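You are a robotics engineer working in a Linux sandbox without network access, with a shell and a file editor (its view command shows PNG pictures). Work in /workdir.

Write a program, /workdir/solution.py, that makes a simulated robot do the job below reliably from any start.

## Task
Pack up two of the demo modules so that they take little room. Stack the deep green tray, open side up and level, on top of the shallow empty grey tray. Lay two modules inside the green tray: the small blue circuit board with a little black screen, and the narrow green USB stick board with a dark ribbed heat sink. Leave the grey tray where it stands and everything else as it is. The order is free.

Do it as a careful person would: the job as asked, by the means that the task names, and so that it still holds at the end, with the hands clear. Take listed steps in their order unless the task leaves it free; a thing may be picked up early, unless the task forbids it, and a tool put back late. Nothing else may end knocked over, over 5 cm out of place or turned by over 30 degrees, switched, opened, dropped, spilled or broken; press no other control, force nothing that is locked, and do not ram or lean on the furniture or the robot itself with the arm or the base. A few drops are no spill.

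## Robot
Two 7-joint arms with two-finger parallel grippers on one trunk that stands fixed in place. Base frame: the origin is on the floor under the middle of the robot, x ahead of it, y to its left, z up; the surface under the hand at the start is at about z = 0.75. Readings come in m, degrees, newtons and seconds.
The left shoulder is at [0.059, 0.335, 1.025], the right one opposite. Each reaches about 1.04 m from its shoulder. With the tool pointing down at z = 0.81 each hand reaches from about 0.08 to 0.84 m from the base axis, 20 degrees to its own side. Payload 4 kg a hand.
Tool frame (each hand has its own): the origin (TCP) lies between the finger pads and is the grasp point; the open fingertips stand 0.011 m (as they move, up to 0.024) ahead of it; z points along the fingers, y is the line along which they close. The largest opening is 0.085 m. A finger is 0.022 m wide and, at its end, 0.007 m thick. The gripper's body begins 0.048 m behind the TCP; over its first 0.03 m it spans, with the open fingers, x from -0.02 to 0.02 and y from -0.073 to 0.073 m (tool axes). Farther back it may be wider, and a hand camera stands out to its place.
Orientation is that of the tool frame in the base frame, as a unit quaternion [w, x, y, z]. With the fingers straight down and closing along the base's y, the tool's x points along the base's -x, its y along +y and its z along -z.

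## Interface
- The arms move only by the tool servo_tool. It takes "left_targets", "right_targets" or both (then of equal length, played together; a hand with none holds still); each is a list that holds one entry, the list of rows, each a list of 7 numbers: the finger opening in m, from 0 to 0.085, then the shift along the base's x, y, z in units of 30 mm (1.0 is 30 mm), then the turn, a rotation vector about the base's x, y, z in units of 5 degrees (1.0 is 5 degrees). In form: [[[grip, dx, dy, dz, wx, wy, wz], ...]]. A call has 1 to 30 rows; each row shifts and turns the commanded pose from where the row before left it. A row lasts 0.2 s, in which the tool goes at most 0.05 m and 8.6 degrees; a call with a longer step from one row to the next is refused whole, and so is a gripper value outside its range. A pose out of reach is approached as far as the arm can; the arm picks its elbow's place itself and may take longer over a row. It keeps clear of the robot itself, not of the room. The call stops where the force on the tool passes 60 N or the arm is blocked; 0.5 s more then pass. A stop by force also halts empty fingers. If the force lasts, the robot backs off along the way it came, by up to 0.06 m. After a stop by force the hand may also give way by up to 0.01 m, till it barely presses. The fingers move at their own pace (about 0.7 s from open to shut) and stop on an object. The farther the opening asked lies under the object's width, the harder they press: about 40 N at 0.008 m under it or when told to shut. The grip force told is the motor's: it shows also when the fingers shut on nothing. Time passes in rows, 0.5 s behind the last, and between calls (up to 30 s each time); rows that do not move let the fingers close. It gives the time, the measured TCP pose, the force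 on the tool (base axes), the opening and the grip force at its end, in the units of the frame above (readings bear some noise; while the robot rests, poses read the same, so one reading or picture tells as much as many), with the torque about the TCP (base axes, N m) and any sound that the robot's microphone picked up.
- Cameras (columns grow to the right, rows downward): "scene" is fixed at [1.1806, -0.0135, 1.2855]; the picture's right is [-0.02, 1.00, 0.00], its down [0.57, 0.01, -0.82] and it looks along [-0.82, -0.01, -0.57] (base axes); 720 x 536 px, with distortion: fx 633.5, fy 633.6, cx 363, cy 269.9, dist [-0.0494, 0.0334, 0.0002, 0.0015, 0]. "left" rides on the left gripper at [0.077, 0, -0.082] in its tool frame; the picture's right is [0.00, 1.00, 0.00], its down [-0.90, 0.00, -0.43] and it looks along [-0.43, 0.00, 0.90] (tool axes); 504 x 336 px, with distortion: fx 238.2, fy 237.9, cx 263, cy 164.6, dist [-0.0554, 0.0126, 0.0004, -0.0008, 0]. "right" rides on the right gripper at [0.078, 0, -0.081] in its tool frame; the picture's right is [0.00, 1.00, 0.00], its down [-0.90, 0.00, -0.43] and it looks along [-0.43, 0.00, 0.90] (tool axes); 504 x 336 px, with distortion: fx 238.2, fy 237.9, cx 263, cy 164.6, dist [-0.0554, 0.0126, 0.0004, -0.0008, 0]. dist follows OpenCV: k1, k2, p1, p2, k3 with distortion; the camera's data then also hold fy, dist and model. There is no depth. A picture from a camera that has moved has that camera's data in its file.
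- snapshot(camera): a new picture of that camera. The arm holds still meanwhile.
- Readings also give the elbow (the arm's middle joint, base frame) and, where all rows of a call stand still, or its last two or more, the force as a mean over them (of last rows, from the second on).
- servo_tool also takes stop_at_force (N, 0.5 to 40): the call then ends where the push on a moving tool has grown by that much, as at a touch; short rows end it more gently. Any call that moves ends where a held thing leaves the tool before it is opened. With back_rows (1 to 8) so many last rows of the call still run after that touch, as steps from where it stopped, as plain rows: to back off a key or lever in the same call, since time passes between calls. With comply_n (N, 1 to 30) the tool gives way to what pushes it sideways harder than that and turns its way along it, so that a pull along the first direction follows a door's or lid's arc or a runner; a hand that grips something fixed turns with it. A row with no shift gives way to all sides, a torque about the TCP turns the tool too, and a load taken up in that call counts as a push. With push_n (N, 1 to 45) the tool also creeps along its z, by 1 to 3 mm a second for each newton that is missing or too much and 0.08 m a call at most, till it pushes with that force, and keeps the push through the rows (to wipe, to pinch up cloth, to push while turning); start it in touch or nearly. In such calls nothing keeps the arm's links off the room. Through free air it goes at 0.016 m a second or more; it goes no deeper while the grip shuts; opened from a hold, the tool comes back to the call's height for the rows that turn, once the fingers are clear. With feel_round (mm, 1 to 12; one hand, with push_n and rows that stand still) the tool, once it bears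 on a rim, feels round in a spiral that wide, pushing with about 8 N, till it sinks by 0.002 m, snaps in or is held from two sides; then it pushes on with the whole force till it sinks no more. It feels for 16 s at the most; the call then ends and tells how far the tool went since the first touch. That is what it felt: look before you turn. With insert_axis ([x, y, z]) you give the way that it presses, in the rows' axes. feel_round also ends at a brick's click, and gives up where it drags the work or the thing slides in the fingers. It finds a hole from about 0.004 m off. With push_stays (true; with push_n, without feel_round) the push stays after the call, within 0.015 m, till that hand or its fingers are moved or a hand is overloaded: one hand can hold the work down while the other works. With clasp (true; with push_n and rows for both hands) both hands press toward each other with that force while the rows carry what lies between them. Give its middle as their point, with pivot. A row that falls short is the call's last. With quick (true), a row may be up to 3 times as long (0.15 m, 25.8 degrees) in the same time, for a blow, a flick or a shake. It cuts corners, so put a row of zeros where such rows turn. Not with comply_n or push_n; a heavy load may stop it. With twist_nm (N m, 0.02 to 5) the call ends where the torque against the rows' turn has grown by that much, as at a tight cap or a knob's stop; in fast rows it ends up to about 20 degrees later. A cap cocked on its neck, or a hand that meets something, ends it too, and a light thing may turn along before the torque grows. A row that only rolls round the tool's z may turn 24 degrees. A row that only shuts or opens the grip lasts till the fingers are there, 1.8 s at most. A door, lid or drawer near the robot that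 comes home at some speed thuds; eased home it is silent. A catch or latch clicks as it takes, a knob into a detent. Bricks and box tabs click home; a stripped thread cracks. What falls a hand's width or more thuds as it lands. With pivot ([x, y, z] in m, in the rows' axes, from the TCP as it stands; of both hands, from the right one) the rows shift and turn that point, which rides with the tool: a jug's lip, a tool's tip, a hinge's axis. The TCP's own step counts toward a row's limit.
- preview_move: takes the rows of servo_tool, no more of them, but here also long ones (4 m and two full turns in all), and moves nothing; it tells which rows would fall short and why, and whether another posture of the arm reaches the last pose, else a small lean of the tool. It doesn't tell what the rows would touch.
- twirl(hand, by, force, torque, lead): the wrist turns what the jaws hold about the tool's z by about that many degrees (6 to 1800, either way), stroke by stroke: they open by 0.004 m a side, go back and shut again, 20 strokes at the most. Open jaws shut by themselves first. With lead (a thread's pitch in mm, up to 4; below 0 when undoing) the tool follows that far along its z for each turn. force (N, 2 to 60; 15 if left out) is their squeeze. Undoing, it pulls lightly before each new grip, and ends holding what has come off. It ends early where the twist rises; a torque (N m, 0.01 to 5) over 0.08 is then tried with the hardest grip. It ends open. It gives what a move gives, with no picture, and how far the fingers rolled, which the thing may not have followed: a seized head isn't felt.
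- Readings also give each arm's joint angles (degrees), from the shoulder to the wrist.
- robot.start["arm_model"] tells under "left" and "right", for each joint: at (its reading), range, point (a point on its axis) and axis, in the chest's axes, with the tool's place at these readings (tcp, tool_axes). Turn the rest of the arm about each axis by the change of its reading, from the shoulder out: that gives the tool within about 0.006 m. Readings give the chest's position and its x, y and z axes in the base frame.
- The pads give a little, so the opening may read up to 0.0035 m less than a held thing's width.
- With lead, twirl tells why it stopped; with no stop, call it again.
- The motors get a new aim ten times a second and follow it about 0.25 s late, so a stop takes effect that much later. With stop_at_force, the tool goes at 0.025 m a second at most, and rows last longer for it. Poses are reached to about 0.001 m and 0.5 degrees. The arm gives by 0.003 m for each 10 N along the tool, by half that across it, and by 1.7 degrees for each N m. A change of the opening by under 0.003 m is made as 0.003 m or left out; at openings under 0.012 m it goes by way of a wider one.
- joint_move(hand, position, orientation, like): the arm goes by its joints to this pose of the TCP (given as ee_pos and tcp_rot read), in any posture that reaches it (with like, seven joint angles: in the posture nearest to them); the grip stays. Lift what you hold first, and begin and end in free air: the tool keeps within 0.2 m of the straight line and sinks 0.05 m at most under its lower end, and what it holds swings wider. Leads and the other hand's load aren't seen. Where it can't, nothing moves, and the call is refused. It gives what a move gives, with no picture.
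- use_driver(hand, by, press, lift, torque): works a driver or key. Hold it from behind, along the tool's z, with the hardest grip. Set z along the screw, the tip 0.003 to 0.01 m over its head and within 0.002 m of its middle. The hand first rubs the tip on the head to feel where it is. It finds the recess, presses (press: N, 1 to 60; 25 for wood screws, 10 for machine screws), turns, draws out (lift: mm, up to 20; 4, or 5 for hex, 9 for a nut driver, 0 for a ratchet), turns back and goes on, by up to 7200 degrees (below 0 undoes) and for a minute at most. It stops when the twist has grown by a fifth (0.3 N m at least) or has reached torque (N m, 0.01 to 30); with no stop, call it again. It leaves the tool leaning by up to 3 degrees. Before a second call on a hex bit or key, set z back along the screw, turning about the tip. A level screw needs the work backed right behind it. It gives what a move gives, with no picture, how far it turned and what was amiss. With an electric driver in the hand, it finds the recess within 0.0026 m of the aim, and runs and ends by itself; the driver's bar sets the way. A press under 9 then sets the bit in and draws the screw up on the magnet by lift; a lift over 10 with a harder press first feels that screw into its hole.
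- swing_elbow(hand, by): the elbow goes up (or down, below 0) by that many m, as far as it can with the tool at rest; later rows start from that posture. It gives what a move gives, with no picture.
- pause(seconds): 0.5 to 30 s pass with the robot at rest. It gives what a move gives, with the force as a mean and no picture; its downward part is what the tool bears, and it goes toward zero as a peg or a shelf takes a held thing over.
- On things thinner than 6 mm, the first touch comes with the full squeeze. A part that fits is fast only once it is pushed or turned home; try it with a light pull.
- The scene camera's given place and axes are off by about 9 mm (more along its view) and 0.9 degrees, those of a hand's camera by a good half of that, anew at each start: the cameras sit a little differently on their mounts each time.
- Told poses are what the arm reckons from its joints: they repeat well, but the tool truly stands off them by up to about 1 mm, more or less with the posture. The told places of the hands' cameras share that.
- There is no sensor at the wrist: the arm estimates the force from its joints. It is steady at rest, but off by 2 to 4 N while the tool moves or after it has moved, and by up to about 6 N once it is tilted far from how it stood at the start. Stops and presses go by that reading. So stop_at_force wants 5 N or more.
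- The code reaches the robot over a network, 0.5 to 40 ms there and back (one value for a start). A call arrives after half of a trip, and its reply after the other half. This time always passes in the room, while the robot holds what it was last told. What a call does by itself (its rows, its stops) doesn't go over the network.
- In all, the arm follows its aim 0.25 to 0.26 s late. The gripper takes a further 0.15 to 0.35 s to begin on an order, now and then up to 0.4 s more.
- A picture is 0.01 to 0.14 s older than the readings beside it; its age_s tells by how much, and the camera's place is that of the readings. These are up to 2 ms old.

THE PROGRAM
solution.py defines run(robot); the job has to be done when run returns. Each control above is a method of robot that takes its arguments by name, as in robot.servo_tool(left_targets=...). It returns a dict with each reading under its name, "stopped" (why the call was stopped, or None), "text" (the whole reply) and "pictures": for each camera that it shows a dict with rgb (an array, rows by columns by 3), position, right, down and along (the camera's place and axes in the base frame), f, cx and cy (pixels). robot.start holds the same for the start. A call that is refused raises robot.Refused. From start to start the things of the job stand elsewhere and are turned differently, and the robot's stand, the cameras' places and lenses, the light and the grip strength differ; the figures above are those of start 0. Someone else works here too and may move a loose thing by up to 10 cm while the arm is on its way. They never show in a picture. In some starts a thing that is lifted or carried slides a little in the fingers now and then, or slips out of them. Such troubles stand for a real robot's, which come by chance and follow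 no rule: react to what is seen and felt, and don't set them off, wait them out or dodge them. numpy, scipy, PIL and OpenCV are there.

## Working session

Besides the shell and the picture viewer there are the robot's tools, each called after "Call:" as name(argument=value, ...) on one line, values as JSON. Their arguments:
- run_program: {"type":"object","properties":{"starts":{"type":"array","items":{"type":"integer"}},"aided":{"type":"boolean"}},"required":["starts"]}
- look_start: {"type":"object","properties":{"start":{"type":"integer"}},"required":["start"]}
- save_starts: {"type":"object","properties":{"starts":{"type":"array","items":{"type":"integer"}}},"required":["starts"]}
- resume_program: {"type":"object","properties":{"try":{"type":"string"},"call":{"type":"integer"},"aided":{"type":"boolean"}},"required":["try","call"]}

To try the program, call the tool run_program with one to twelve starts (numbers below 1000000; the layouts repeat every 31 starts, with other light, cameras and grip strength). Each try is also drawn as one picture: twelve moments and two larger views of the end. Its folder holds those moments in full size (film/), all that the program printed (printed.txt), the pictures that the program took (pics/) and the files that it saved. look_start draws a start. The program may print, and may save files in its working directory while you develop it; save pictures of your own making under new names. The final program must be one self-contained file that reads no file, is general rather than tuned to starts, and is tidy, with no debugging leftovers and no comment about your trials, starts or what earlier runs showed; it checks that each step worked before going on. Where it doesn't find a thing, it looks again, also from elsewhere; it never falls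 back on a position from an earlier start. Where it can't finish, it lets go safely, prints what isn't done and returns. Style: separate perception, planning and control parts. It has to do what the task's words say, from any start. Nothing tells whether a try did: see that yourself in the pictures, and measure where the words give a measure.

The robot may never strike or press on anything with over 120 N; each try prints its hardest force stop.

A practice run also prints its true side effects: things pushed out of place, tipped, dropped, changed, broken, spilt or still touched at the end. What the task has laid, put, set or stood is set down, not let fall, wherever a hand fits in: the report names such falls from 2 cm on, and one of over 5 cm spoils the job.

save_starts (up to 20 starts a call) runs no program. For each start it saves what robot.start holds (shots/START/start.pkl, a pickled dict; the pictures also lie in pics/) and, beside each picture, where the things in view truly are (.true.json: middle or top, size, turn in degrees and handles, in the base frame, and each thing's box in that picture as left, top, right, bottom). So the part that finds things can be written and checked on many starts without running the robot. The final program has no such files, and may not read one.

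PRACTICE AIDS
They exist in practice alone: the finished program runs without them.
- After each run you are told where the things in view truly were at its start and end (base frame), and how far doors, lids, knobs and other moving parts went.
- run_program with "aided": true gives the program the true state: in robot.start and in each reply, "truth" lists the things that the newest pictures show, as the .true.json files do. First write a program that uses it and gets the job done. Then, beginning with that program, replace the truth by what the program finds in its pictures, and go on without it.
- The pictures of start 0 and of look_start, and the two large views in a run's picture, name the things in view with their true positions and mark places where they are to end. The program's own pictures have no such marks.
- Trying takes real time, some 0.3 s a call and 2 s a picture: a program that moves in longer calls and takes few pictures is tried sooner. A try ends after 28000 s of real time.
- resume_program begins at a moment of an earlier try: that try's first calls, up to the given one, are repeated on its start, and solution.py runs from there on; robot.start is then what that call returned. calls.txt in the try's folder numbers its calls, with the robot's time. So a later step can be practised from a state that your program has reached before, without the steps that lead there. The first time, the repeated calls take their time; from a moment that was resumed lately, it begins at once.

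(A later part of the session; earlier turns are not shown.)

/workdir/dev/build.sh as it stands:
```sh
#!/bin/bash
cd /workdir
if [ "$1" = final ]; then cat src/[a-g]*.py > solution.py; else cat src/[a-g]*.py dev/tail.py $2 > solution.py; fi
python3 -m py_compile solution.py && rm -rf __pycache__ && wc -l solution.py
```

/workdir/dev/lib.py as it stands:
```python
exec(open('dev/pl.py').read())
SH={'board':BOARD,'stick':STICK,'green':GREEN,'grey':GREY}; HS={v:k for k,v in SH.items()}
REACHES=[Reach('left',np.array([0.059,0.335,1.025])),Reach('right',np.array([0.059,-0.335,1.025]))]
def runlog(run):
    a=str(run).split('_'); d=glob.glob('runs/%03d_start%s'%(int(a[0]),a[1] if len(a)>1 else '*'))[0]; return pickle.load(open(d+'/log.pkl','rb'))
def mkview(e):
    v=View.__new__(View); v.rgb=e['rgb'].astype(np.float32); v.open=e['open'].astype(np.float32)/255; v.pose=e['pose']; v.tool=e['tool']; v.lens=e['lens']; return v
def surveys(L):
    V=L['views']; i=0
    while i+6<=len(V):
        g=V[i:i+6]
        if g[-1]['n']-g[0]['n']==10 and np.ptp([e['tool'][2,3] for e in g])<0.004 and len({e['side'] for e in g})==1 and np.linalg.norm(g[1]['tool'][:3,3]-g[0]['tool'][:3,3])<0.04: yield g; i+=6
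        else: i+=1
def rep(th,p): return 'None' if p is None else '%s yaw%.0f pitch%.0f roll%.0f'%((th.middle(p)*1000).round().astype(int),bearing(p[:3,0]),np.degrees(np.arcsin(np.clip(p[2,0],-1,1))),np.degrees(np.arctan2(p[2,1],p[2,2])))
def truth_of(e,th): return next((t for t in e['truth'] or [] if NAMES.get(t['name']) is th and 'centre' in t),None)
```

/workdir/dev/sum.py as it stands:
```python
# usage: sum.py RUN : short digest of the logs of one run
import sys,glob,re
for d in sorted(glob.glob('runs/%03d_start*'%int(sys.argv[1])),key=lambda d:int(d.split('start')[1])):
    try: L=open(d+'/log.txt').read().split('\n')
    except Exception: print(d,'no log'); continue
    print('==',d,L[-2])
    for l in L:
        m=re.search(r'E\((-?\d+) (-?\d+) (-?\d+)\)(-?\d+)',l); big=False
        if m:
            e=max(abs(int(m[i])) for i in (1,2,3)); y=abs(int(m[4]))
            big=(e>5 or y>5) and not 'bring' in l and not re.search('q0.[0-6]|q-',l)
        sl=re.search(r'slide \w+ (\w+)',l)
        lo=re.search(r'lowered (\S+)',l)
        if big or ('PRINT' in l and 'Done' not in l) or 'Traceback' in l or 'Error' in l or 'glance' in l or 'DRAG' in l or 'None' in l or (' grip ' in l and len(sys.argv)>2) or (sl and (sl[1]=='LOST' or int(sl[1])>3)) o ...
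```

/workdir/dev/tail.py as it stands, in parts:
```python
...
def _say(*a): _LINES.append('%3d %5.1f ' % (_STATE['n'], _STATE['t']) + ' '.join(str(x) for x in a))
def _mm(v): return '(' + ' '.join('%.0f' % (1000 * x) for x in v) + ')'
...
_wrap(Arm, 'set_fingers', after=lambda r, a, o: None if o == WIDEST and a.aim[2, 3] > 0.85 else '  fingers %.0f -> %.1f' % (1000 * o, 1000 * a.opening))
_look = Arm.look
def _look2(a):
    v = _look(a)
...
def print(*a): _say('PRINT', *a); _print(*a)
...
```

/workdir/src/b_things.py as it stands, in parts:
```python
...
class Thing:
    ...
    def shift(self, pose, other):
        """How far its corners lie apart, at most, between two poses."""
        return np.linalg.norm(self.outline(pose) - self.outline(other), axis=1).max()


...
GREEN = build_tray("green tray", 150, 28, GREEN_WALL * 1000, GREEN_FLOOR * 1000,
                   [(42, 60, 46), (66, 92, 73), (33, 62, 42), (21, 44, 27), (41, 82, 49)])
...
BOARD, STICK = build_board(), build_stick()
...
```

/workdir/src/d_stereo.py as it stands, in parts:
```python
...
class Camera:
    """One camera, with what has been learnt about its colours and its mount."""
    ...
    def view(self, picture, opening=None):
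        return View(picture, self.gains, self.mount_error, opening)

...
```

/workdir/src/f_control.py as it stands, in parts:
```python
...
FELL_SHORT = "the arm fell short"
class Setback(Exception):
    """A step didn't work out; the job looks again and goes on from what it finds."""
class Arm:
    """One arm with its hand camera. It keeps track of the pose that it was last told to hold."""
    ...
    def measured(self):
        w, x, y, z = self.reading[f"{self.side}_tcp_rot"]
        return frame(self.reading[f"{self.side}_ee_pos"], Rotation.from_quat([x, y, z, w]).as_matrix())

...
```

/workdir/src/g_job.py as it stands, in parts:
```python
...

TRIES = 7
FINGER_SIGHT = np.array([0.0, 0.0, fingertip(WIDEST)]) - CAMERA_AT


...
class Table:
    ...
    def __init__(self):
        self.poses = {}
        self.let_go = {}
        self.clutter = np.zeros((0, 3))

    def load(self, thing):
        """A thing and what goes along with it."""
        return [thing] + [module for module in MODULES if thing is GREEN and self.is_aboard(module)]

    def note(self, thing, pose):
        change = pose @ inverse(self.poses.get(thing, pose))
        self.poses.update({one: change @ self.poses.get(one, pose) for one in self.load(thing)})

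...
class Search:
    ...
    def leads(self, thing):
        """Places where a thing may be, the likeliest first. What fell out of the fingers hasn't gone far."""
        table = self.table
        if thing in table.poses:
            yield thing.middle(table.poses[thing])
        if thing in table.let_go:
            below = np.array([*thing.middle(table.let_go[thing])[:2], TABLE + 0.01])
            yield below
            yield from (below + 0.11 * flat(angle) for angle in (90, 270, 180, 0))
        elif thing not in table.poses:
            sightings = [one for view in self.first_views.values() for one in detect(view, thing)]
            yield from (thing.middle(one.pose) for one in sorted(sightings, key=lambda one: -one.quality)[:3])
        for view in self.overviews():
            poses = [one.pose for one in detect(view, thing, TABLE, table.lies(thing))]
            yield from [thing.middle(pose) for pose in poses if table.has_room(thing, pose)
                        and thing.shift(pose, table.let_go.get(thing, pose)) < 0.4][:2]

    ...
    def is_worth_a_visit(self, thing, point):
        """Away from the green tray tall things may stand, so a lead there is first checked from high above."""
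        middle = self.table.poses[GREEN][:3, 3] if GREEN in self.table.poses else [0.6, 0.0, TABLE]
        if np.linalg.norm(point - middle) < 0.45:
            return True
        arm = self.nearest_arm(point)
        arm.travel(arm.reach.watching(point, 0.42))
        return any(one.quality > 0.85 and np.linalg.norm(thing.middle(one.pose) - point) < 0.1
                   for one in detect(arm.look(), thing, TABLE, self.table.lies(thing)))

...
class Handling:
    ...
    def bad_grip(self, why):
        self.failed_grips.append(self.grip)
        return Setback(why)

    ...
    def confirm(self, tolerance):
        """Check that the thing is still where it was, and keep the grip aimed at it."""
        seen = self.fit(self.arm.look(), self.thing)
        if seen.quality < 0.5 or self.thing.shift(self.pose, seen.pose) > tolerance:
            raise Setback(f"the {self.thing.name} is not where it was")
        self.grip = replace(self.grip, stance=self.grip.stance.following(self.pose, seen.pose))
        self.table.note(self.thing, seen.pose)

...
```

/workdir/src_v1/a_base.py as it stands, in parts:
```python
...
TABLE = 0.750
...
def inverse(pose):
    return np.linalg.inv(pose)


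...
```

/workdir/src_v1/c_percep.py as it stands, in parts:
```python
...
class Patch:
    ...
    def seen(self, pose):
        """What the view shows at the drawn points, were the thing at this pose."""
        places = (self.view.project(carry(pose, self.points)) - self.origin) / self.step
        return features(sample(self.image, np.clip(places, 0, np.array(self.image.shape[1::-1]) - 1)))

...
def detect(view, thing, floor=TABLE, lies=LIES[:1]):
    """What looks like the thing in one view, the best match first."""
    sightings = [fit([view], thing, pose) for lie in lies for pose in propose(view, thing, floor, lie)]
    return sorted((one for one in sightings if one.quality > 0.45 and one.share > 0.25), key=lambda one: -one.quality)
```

View /workdir/dev/m1.png

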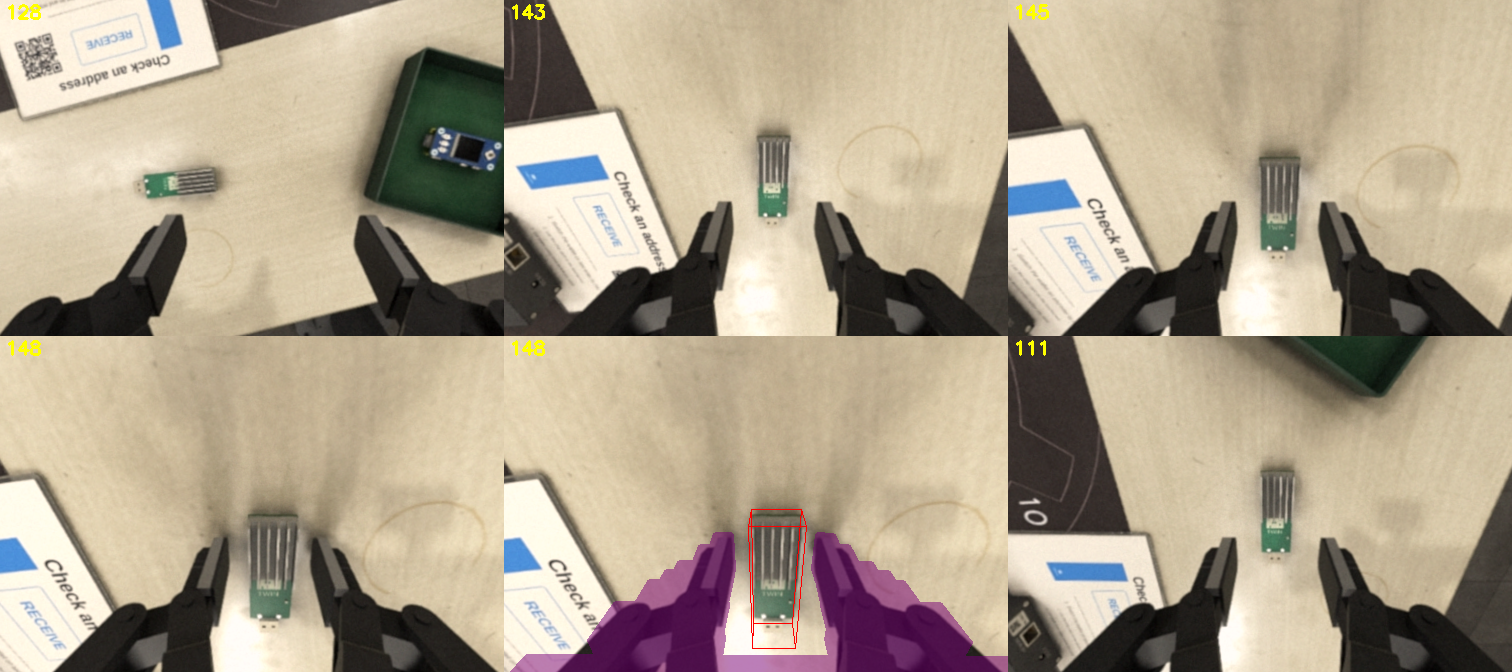

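```bash
cd /workdir && for th in board stick green; do echo $th; cat runs/01[0-8]*/log.txt | grep "fit confirm $th" | awk '{print substr($6,2)}' | sort -n | head -14 | tr '\n' ' '; echo; done; python3 - <<'E'
exec(open('dev/lib.py').read())
L=runlog('18_9')
for e in L['views']:
    if e['side']=='left' and e['n'] in (98,111,130,143,163,176,196,209,229,242,262,275,295,305): print(e['n'],e['joints'])
st=pickle.load(open('shots/0/start.pkl','rb')); print(st['arm_model']['left']['range'])
E
grep -n "^30[5-8] " runs/018_start9/calls.txt | cut -c1-300; sed -n 304,309p runs/018_start9/calls.txt | cut -c1-200
```

```text
board
0.54 0.61 0.66 0.72 0.74 0.76 0.77 0.77 0.78 0.79 0.79 0.80 0.80 0.80 
stick
-124.30 -21.49 -4.27 -0.77 -0.51 0.41 0.43 0.44 0.45 0.46 0.54 0.57 0.57 0.58 
green
0.75 0.77 0.80 0.80 0.81 0.83 0.83 0.86 0.86 0.87 0.87 0.87 0.88 0.88 
98 [9.3, 42.2, -10.0, 77.3, 10.5, 41.2, -6.9]
111 [9.6, 66.2, -25.5, 35.6, 23.4, 81.3, 65.6]
130 [1.5, 41.0, -9.1, 79.4, 9.4, 40.1, -6.2]
143 [-0.4, 63.8, -28.6, 42.3, 25.8, 78.3, 80.2]
163 [0.5, 41.2, -11.0, 79.7, 11.2, 39.7, -7.6]
176 [-0.2, 63.9, -28.4, 41.9, 25.9, 78.5, 80.0]
196 [1.0, 41.3, -10.3, 78.9, 10.4, 40.5, -6.6]
209 [-0.3, 64.3, -29.0, 41.0, 26.2, 79.1, 80.2]
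229 [-0.1, 41.6, -11.9, 78.8, 11.6, 40.6, -7.4]
242 [-0.1, 64.5, -28.7, 40.6, 26.1, 79.3, 80.1]
262 [-0.3, 41.6, -12.2, 78.8, 11.9, 40.6, -7.6]
275 [-0.6, 64.8, -31.0, 40.8, 28.3, 79.4, 79.4]
295 [-0.1, 41.8, -12.3, 78.5, 12.6, 40.8, -8.1]
305 [4.2, 43.6, -10.5, 74.4, 12.3, 42.9, -10.5]
[[-175.0, 175.0], [-126.0, 126.0], [-175.0, 175.0], [2.0, 145.0], [-175.0, 175.0], [-117.0, 117.0], [-175.0, 175.0]]
305:305 497.5 s snapshot
306:306 530.8 s servo_tool
307:307 533.7 s servo_tool
308:308 533.7 s snapshot
304 497.5 s servo_tool
305 497.5 s snapshot
306 530.8 s servo_tool
307 533.7 s servo_tool
308 533.7 s snapshot
309 534.9 s servo_tool
```

```bash
cd /workdir && python3 - <<'E'
def sub(f,a,b,n=1):
    s=open(f).read(); assert s.count(a)>=1,(f,a); open(f,'w').write(s.replace(a,b,n))
sub('src/g_job.py','''        if seen.quality < 0.5 or self.thing.shift(self.pose, seen.pose) > tolerance:
            raise Setback(f"the {self.thing.name} is not where it was")''','''        if seen.quality < 0.2 or self.thing.shift(self.pose, seen.pose) > tolerance:
            raise self.bad_grip(f"the {self.thing.name} is not where it was")''')
sub('dev/tail.py',"_look = Arm.look\n","""_play = Arm.play
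def _play2(a, poses, **k):
    r = _play(a, poses, **k)
    if r == FELL_SHORT: _say('   reply FELL', a.side, _mm((a.measured() - poses[-1])[:3, 3]), len(poses), a.reading[a.side + '_joint angles'], '\\n', a.reading['text'][:400].replace('\\n', ' | '))
    return r
Arm.play = _play2
_look = Arm.look
""")
E
awk '$1>=73 && $1<=93' runs/018_start9/log.txt | cut -c1-160 | grep "board"; dev/build.sh dev
```

```text
 73  85.4    measure 6 board q0.96 s0.97 (710 -26 760) y-119 l0 E(0 0 0)1 T0
 93 105.9    measure 6 board q0.96 s0.97 (687 -38 760) y-119 l0 E(-0 -0 0)-0 T0
1735 solution.py
```

Call:
run_program(starts=[9,10,12,14,15,17], aided=true)

```text
start 9: the program ran to its end; ended at 238 s after 186 calls; force stops 0; side effects: none; picture: runs/019_start9/film.png
truly, at the start (base frame, m): green dice tray middle [0.689, -0.037, 0.764], turned -30.0 degrees; grey plate tray middle [0.687, -0.46, 0.756], turned 9.0 degrees; blue signer board middle [0.895, 0.012, 0.759], turned -151.0 degrees; green dice tray top [0.689, -0.037, 0.752], turned 60.0 degrees; green stick miner middle [0.719, 0.158, 0.758], turned 0.0 degrees
truly, at the end (base frame, m): green dice tray middle [0.683, -0.459, 0.776], turned -82.0 degrees; blue signer board middle [0.704, -0.47, 0.772], turned -172.0 degrees; green dice tray top [0.683, -0.459, 0.764], turned 8.0 degrees; green stick miner middle [0.661, -0.437, 0.772], turned -86.0 degrees
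truly, parts that move: wallet down key slides from 0 (shut) to 1 (open) mm: -0 at the start, -0 to -0 on the way, -0 at the end; wallet ok key slides from 0 (shut) to 1 (open) mm: -0 at the start, -0 to -0 on the way, -0 at the end; cased miner fan turns from 0 (shut) to 360 (open) degrees: 0 at the start, 0 to 0 on the way, 0 at the end; touchscreen wallet side button slides from 0 (shut) to 0 (open) mm: -0 at the start, -0 to -0 on the way, -0 at the end; wallet on key slides from 0 (shut) to 1 (open) mm: -0 at the start, -0 to -0 on the way, -0 at the end; wallet f key slides from 0 (shut) to 1 (open) mm: -0 at the start, -0 to -0 on the way, -0 at the end; signer select button slides from 0 (shut) to 0 (open) mm: -0 at the start, -0 to -0 on the way, -0 at the end; cased miner reset button slides from 0 (shut) to 1 (open) mm: -0 at the start, -0 to -0 on the way, -0 at the end
Setback: the USB stick board is not where it was.
Done: both modules lie in the green tray, which stands on the grey tray.

start 10: the program ran to its end; ended at 233 s after 160 calls; force stops 0; side effects: none; picture: runs/019_start10/film.png
truly, at the start (base frame, m): green dice tray middle [0.587, -0.093, 0.764], turned 3.0 degrees; grey plate tray middle [0.498, -0.352, 0.756], turned 163.0 degrees; blue signer board middle [0.815, 0.172, 0.759], turned -155.0 degrees; green dice tray top [0.587, -0.093, 0.752], turned 93.0 degrees; green stick miner middle [0.619, 0.208, 0.758], turned 0.0 degrees; round power plug middle [0.809, -0.235, 0.755], turned 90.0 degrees; black touchscreen wallet middle [0.816, -0.137, 0.756], turned -169.0 degrees; orange opening pick middle [0.827, -0.104, 0.751], turned 176.0 degrees; laminated guide board middle [0.807, 0.33, 0.752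], turned 180.0 degrees; clear usb dongle middle [0.858, -0.077, 0.755], turned 68.0 degrees
truly, at the end (base frame, m): green dice tray middle [0.499, -0.354, 0.776], turned -17.0 degrees; grey plate tray middle [0.498, -0.352, 0.756], turned 163.0 degrees; blue signer board middle [0.527, -0.332, 0.772], turned 162.0 degrees; green dice tray top [0.499, -0.354, 0.764], turned 73.0 degrees; green stick miner middle [0.479, -0.377, 0.772], turned 72.0 degrees; signer select button middle [0.505, -0.325, 0.782], slid to -0.0 (shut 0.0, open 0.0); signer a key middle [0.547, -0.346, 0.78], slid to -0.0 (shut 0.0, open 0.0); signer b key middle [0.549, -0.34, 0.78], slid to -0.0 (shut 0.0, open 0.0); signer c key middle [0.551, -0.334, 0.78], slid to -0.0 (shut 0.0, open 0.0); grey signer memory card middle [0.554, -0.342, 0.768], turned 72.0 degrees; spray bottle middle [0.51, -0.775, 0.885], turned -90.0 degrees
truly, parts that move: wallet down key slides from 0 (shut) to 1 (open) mm: -0 at the start, -0 to -0 on the way, -0 at the end; wallet ok key slides from 0 (shut) to 1 (open) mm: -0 at the start, -0 to -0 on the way, -0 at the end; wallet on key slides from 0 (shut) to 1 (open) mm: -0 at the start, -0 to -0 on the way, -0 at the end; wallet f key slides from 0 (shut) to 1 (open) mm: -0 at the start, -0 to -0 on the way, -0 at the end; touchscreen wallet side button slides from 0 (shut) to 0 (open) mm: -0 at the start, -0 to -0 on the way, -0 at the end; wallet up key slides from 0 (shut) to 1 (open) mm: -0 at the start, -0 to -0 on the way, -0 at the end; wallet delete key slides from 0 (shut) to 1 (open) mm: -0 at the start, -0 to -0 on the way, -0 at the end; centre punch tip slides from 0 (shut) to 12 (open) mm: -0 at the start, -0 to -0 on the way, -0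 at the end
Done: both modules lie in the green tray, which stands on the grey tray.

start 12: the program ran to its end; ended at 246 s after 191 calls; force stops 0; side effects: none; picture: runs/019_start12/film.png
truly, at the start (base frame, m): green dice tray middle [0.655, 0.082, 0.764], turned -11.0 degrees; grey plate tray middle [0.552, -0.087, 0.756], turned 10.0 degrees; blue signer board middle [0.805, 0.232, 0.759], turned 159.0 degrees; green dice tray top [0.655, 0.082, 0.752], turned 79.0 degrees; green stick miner middle [0.619, 0.258, 0.758], turned 0.0 degrees; laminated guide board middle [0.807, 0.38, 0.752], turned 180.0 degrees; black touchscreen wallet middle [0.816, -0.087, 0.756], turned -169.0 degrees; round power plug middle [0.81, -0.185, 0.755], turned 90.0 degrees; orange opening pick middle [0.827, -0.054, 0.751], turned 176.0 degrees; clear usb dongle middle [0.858, -0.027, 0.755], turned 69.0 degrees; oblong blank backup plate middle [0.883, 0.002, 0.753], turned 143.0 degrees; handwritten note card middle [0.895, -0.079, 0.751], turned -176.0 degrees; steel punching block middle [0.83, 0.57, 0.761], turned 180.0 degrees
truly, at the end (base frame, m): green dice tray middle [0.553, -0.084, 0.776], turned 11.0 degrees; blue signer board middle [0.579, -0.107, 0.772], turned -169.0 degrees; green dice tray top [0.553, -0.084, 0.764], turned 101.0 degrees; green stick miner middle [0.538, -0.062, 0.772], turned -81.0 degrees; spray bottle trigger middle [0.51, -0.688, 0.975], turned to -0.0 degrees (shut 0.0, open 20.0); spray bottle middle [0.51, -0.725, 0.885], turned -90.0 degrees; signer select button middle [0.557, -0.112, 0.782], slid to -0.0 (shut 0.0, open 0.0); signer a key middle [0.603, -0.11, 0.78], slid to -0.0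 (shut 0.0, open 0.0); signer b key middle [0.602, -0.103, 0.78], slid to -0.0 (shut 0.0, open 0.0)
truly, parts that move: spray bottle trigger turns from 0 (shut) to 20 (open) degrees: -0 at the start, -0 to -0 on the way, -0 at the end; centre punch tip slides from 0 (shut) to 12 (open) mm: -0 at the start, -0 to -0 on the way, -0 at the end; cased miner fan turns from 0 (shut) to 360 (open) degrees: 0 at the start, 0 to 0 on the way, 0 at the end; signer select button slides from 0 (shut) to 0 (open) mm: -0 at the start, -0 to -0 on the way, -0 at the end; touchscreen wallet side button slides from 0 (shut) to 0 (open) mm: -0 at the start, -0 to -0 on the way, -0 at the end; bare miner board fan turns from 0 (shut) to 360 (open) degrees: 0 at the start, 0 to 0 on the way, 0 at the end; cased miner reset button slides from 0 (shut) to 1 (open) mm: -0 at the start, -0 to -0 on the way, -0 at the end; signer b key slides from 0 (shut) to 0 (open) mm: -0 at the start, -0 to -0 on the way, -0 at the end
Setback: the USB stick board is not where it was.
Done: both modules lie in the green tray, which stands on the grey tray.

start 14: the program ran to its end; ended at 263 s after 171 calls; force stops 0; side effects: none; picture: runs/019_start14/film.png
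truly, at the start (base frame, m): green dice tray middle [0.621, -0.078, 0.764], turned -19.0 degrees; grey plate tray middle [0.655, -0.326, 0.756], turned 62.0 degrees; blue signer board middle [0.825, -0.069, 0.759], turned 80.0 degrees; green dice tray top [0.621, -0.078, 0.752], turned 71.0 degrees; green stick miner middle [0.669, 0.158, 0.758], turned 0.0 degrees; laminated guide board middle [0.857, 0.28, 0.752], turned 180.0 degrees
truly, at the end (base frame, m): green dice tray middle [0.657, -0.324, 0.776], turned -30.0 degrees; grey plate tray middle [0.655, -0.326, 0.756], turned 62.0 degrees; blue signer board middle [0.686, -0.316, 0.772], turned 61.0 degrees; green dice tray top [0.657, -0.324, 0.764], turned 60.0 degrees; green stick miner middle [0.628, -0.321, 0.772], turned -31.0 degrees; grey signer memory card middle [0.672, -0.341, 0.768], turned -29.0 degrees
truly, parts that move: cased miner fan turns from 0 (shut) to 360 (open) degrees: 0 at the start, 0 to 0 on the way, 0 at the end; wallet on key slides from 0 (shut) to 1 (open) mm: -0 at the start, -0 to -0 on the way, -0 at the end; wallet ok key slides from 0 (shut) to 1 (open) mm: -0 at the start, -0 to -0 on the way, -0 at the end; wallet down key slides from 0 (shut) to 1 (open) mm: -0 at the start, -0 to -0 on the way, -0 at the end; touchscreen wallet side button slides from 0 (shut) to 0 (open) mm: -0 at the start, -0 to -0 on the way, -0 at the end; wallet f key slides from 0 (shut) to 1 (open) mm: -0 at the start, -0 to -0 on the way, -0 at the end; centre punch tip slides from 0 (shut) to 12 (open) mm: -0 at the start, -0 to -0 on the way, -0 at the end; ink pad lid turns from 0 (shut) to 180 (open) degrees: 180 at the start, 180 to 180 on the way, 180 at the end
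Done: both modules lie in the green tray, which stands on the grey tray.

start 15: the program ran to its end; ended at 253 s after 188 calls; force stops 0; side effects: none; picture: runs/019_start15/film.png
truly, at the start (base frame, m): green dice tray middle [0.506, -0.044, 0.764], turned 6.0 degrees; grey plate tray middle [0.564, -0.336, 0.756], turned 110.0 degrees; blue signer board middle [0.814, 0.018, 0.759], turned -86.0 degrees; green dice tray top [0.506, -0.044, 0.752], turned 96.0 degrees; green stick miner middle [0.619, 0.158, 0.758], turned 0.0 degrees; grey signer memory card middle [0.812, 0.046, 0.755], turned -176.0 degrees; laminated guide board middle [0.807, 0.28, 0.752], turned 180.0 degrees; round power plug middle [0.81, -0.285, 0.755], turned 90.0 degrees; black touchscreen wallet middle [0.816, -0.187, 0.756], turned -169.0 degrees
truly, at the end (base frame, m): green dice tray middle [0.565, -0.335, 0.776], turned 20.0 degrees; grey plate tray middle [0.564, -0.336, 0.756], turned 110.0 degrees; blue signer board middle [0.572, -0.31, 0.772], turned -71.0 degrees; green dice tray top [0.565, -0.335, 0.764], turned 110.0 degrees; green stick miner middle [0.517, -0.328, 0.772], turned 20.0 degrees; spray bottle trigger middle [0.51, -0.788, 0.975], turned to -0.0 degrees (shut 0.0, open 20.0)
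truly, parts that move: spray bottle trigger turns from 0 (shut) to 20 (open) degrees: -0 at the start, -0 to -0 on the way, -0 at the end; touchscreen wallet side button slides from 0 (shut) to 0 (open) mm: -0 at the start, -0 to -0 on the way, -0 at the end; cased miner fan turns from 0 (shut) to 360 (open) degrees: 0 at the start, 0 to 0 on the way, 0 at the end; wallet on key slides from 0 (shut) to 1 (open) mm: -0 at the start, -0 to -0 on the way, -0 at the end; wallet f key slides from 0 (shut) to 1 (open) mm: -0 at the start, -0 to -0 on the way, -0 at the end; wallet ok key slides from 0 (shut) to 1 (open) mm: -0 at the start, -0 to -0 on the way, -0 at the end; centre punch tip slides from 0 (shut) to 12 (open) mm: -0 at the start, -0 to -0 on the way, -0 at the end; signer select button slides from 0 (shut) to 0 (open) mm: -0 at the start, -0 to -0 on the way, -0 at the end
Setback: the hand touched something on its way to the green tray.
Done: both modules lie in the green tray, which stands on the grey tray.

start 17: the program ran to its end; ended at 229 s after 157 calls; force stops 0; side effects: none; picture: runs/019_start17/film.png
truly, at the start (base frame, m): green dice tray middle [0.575, 0.047, 0.764], turned 175.0 degrees; grey plate tray middle [0.566, -0.168, 0.756], turned -45.0 degrees; blue signer board middle [0.933, 0.2, 0.759], turned 169.0 degrees; green dice tray top [0.575, 0.047, 0.752], turned -95.0 degrees; green stick miner middle [0.669, 0.208, 0.758], turned 0.0 degrees; black touchscreen wallet middle [0.866, -0.137, 0.756], turned -169.0 degrees; round power plug middle [0.859, -0.235, 0.755], turned 90.0 degrees; orange opening pick middle [0.877, -0.104, 0.751], turned 176.0 degrees; clear usb dongle middle [0.908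, -0.077, 0.755], turned 68.0 degrees
truly, at the end (base frame, m): green dice tray middle [0.565, -0.167, 0.776], turned -135.0 degrees; blue signer board middle [0.567, -0.14, 0.772], turned -135.0 degrees; green dice tray top [0.565, -0.167, 0.764], turned -45.0 degrees; green stick miner middle [0.568, -0.199, 0.772], turned -46.0 degrees; signer select button middle [0.551, -0.157, 0.782], slid to -0.0 (shut 0.0, open 0.0); signer a key middle [0.589, -0.129, 0.78], slid to -0.0 (shut 0.0, open 0.0); signer b key middle [0.584, -0.124, 0.78], slid to -0.0 (shut 0.0, open 0.0); signer c key middle [0.58, -0.12, 0.78], slid to -0.0 (shut 0.0, open 0.0); spray bottle middle [0.56, -0.775, 0.885], turned -90.0 degrees; grey signer memory card middle [0.588, -0.121, 0.768], turned 135.0 degrees
truly, parts that move: centre punch tip slides from 0 (shut) to 12 (open) mm: -0 at the start, -0 to -0 on the way, -0 at the end; cased miner fan turns from 0 (shut) to 360 (open) degrees: 0 at the start, 0 to 0 on the way, 0 at the end; bare miner board fan turns from 0 (shut) to 360 (open) degrees: 0 at the start, 0 to 0 on the way, 0 at the end; touchscreen wallet side button slides from 0 (shut) to 0 (open) mm: -0 at the start, -0 to -0 on the way, -0 at the end; signer select button slides from 0 (shut) to 0 (open) mm: -0 at the start, -0 to -0 on the way, -0 at the end; cased miner page button slides from 0 (shut) to 1 (open) mm: -0 at the start, -0 to -0 on the way, -0 at the end; cased miner reset button slides from 0 (shut) to 1 (open) mm: -0 at the start, -0 to -0 on the way, -0 at the end; signer c key slides from 0 (shut) to 0 (open) mm: -0 at the start, -0 to -0 on the way, -0 at the end
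Done: both modules lie in the green tray, which stands on the grey tray.
```

```bash
cd /workdir && python3 dev/sum.py 19 | cut -c1-140; grep -B12 -A12 "hand touched" runs/019_start15/log.txt | cut -c1-170
```

```text
== runs/019_start9 186 237.5 END pics 76
 81 110.1 PRINT Setback: the USB stick board is not where it was.
== runs/019_start10 160 233.3 END pics 63
== runs/019_start12 191 245.8 END pics 78
 80 103.1 PRINT Setback: the USB stick board is not where it was.
== runs/019_start14 171 262.9 END pics 68
 21  48.9  glance rejected (811 538 758) 
 24  56.9  glance rejected (812 -757 758) 
== runs/019_start15 188 253.1 END pics 76
129 187.0 PRINT Setback: the hand touched something on its way to the green tray.
== runs/019_start17 157 229.5 END pics 62
109 153.0    measure 6 green q0.91 s0.90 (506 -42 764) y5 l0 E(0 2 0)-1 T0
109 153.0    measure 6 board q0.96 s0.97 (521 -21 760) y-85 l0 E(1 2 0)-0 T0
109 153.0    measure 6 stick q0.96 s0.86 (487 -56 761) y94 l0 E(1 3 1)-1 T90
109 153.0 TRANSFER green
109 153.0  inspect grey (567 -328 756)
112 167.9    measure 1 grey q0.91 s1.00 (564 -335 756) y20 l0 E(-0 1 0)-0 T0
122 174.3    measure 6 grey q0.88 s1.00 (564 -335 756) y20 l0 E(-0 1 0)-0 T0
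122 174.3  grip right (433 -48 781) h95 t0 w3 o25 sq0 gap15 
125 181.8    fit confirm green q0.94 s0.68 d7 (502 -47 764) y5 l0 E(-4 -3 -0)-1 T0
127 183.1    fit confirm green q0.94 s0.62 d2 (502 -48 764) y6 l0 E(-4 -4 0)-0 T0
129 187.0    reply stopped in row 10 (right hand): the force on the tool changed by as much as was asked; the commanded pose now lies on the row's line, as far along as t
129 187.0   lowered 5.7 F[-0.6, -0.4, 1.5] 
129 187.0 PRINT Setback: the hand touched something on its way to the green tray.
129 187.0  inspect green (502 -48 764)
132 191.2    measure 1 green q0.92 s0.77 (504 -44 764) y5 l0 E(-2 0 -0)-1 T0
142 197.0    measure 6 green q0.91 s0.77 (504 -44 764) y5 l0 E(-2 -0 -0)-1 T0
142 197.0    measure 6 board q0.95 s0.97 (519 -23 760) y-86 l0 E(-1 -0 0)-1 T0
142 197.0    measure 6 stick q0.94 s0.85 (462 -25 760) y94 l0 E(-0 1 0)-1 T90
142 197.0 TRANSFER green
142 197.0  inspect grey (564 -335 756)
144 206.2    measure 1 grey q0.90 s1.00 (564 -335 756) y19 l0 E(0 1 0)-1 T0
154 212.0    measure 6 grey q0.89 s1.00 (564 -335 756) y20 l0 E(-0 1 0)-0 T0
154 212.0  grip right (510 -117 781) h5 t0 w3 o25 sq0 gap20 
157 218.5    fit confirm green q0.96 s0.69 d3 (506 -46 764) y5 l0 E(-0 -2 -0)-1 T0
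159 219.8    fit confirm green q0.96 s0.64 d1 (506 -46 764) y5 l0 E(-0 -2 -0)-1 T0
```

```bash
cd /workdir && awk '$1>=15 && $1<=45' runs/019_start14/log.txt | cut -c1-150; python3 - <<'E'
exec(open('dev/lib.py').read())
st=pickle.load(open('shots/14/start.pkl','rb'))
for c in ('left','right','scene'):
    v=Camera(st['pictures'][c]).view(st['pictures'][c],None if c=='scene' else 0.085)
    print(c,[(rep(BOARD,s.pose),round(s.quality,2)) for s in detect(v,BOARD)])
E
```

```text
 16  26.2    measure 6 green q0.97 s1.00 (622 -78 764) y71 l0 E(1 0 0)-0 T0
 16  26.2 TRANSFER board
 19  45.3  calibrate 2 True (-3 1 5) 
 21  48.9  glance rejected (811 538 758) 
 24  56.9  glance rejected (812 -757 758) 
 24  56.9  inspect board (1019 -225 758)
 32  79.3  inspect board (820 -58 758)
 34  85.9    measure 1 board q0.95 s0.96 (825 -67 758) y81 l0 E(0 2 -1)1 T0
 44  92.8    measure 6 board q0.93 s0.97 (825 -67 758) y81 l0 E(0 2 -1)1 T0
 44  92.8  grip right (823 -74 779) h71 t35 w29 o51 sq7 gap20 
left [('[811 538 758] yaw-82 pitch0 roll0', np.float64(0.71))]
right [('[ 811 -756  758] yaw37 pitch0 roll0', np.float64(0.58)), ('[1019 -225  758] yaw-91 pitch0 roll0', np.float64(0.52))]
scene [('[1019 -227  758] yaw-87 pitch0 roll0', np.float64(0.47))]
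```

```bash
cd /workdir && python3 - <<'E'
def sub(f,a,b,n=1):
    s=open(f).read(); assert s.count(a)>=1,(f,a); open(f,'w').write(s.replace(a,b,n))
f='src/g_job.py'
sub(f,"table.let_go.get(thing, pose)) < 0.4]","table.let_go.get(thing, pose)) < 0.55]")
sub(f,'''        """Away from the green tray tall things may stand, so a lead there is first checked from high above."""
        middle = self.table.poses[GREEN][:3, 3] if GREEN in self.table.poses else [0.6, 0.0, TABLE]
        if np.linalg.norm(point - middle) < 0.45:
''','''        """Away from the work tall things may stand, so a lead there is first checked from high above."""
        if np.linalg.norm(point - self.table.first_places.get(GREEN, IN_FRONT)) < 0.45:
''')
sub(f,"TRIES = 7\n","TRIES = 7\nIN_FRONT = np.array([0.6, 0.0, TABLE])\n")
sub(f,"        self.let_go = {}\n","        self.let_go = {}\n        self.first_places = {}\n")
sub(f,"        change = pose @ inverse(self.poses.get(thing, pose))\n","        self.first_places.setdefault(thing, thing.middle(pose))\n        change = pose @ inverse(self.poses.get(thing, pose))\n")
E
dev/build.sh dev
```

```text
1737 solution.py
```

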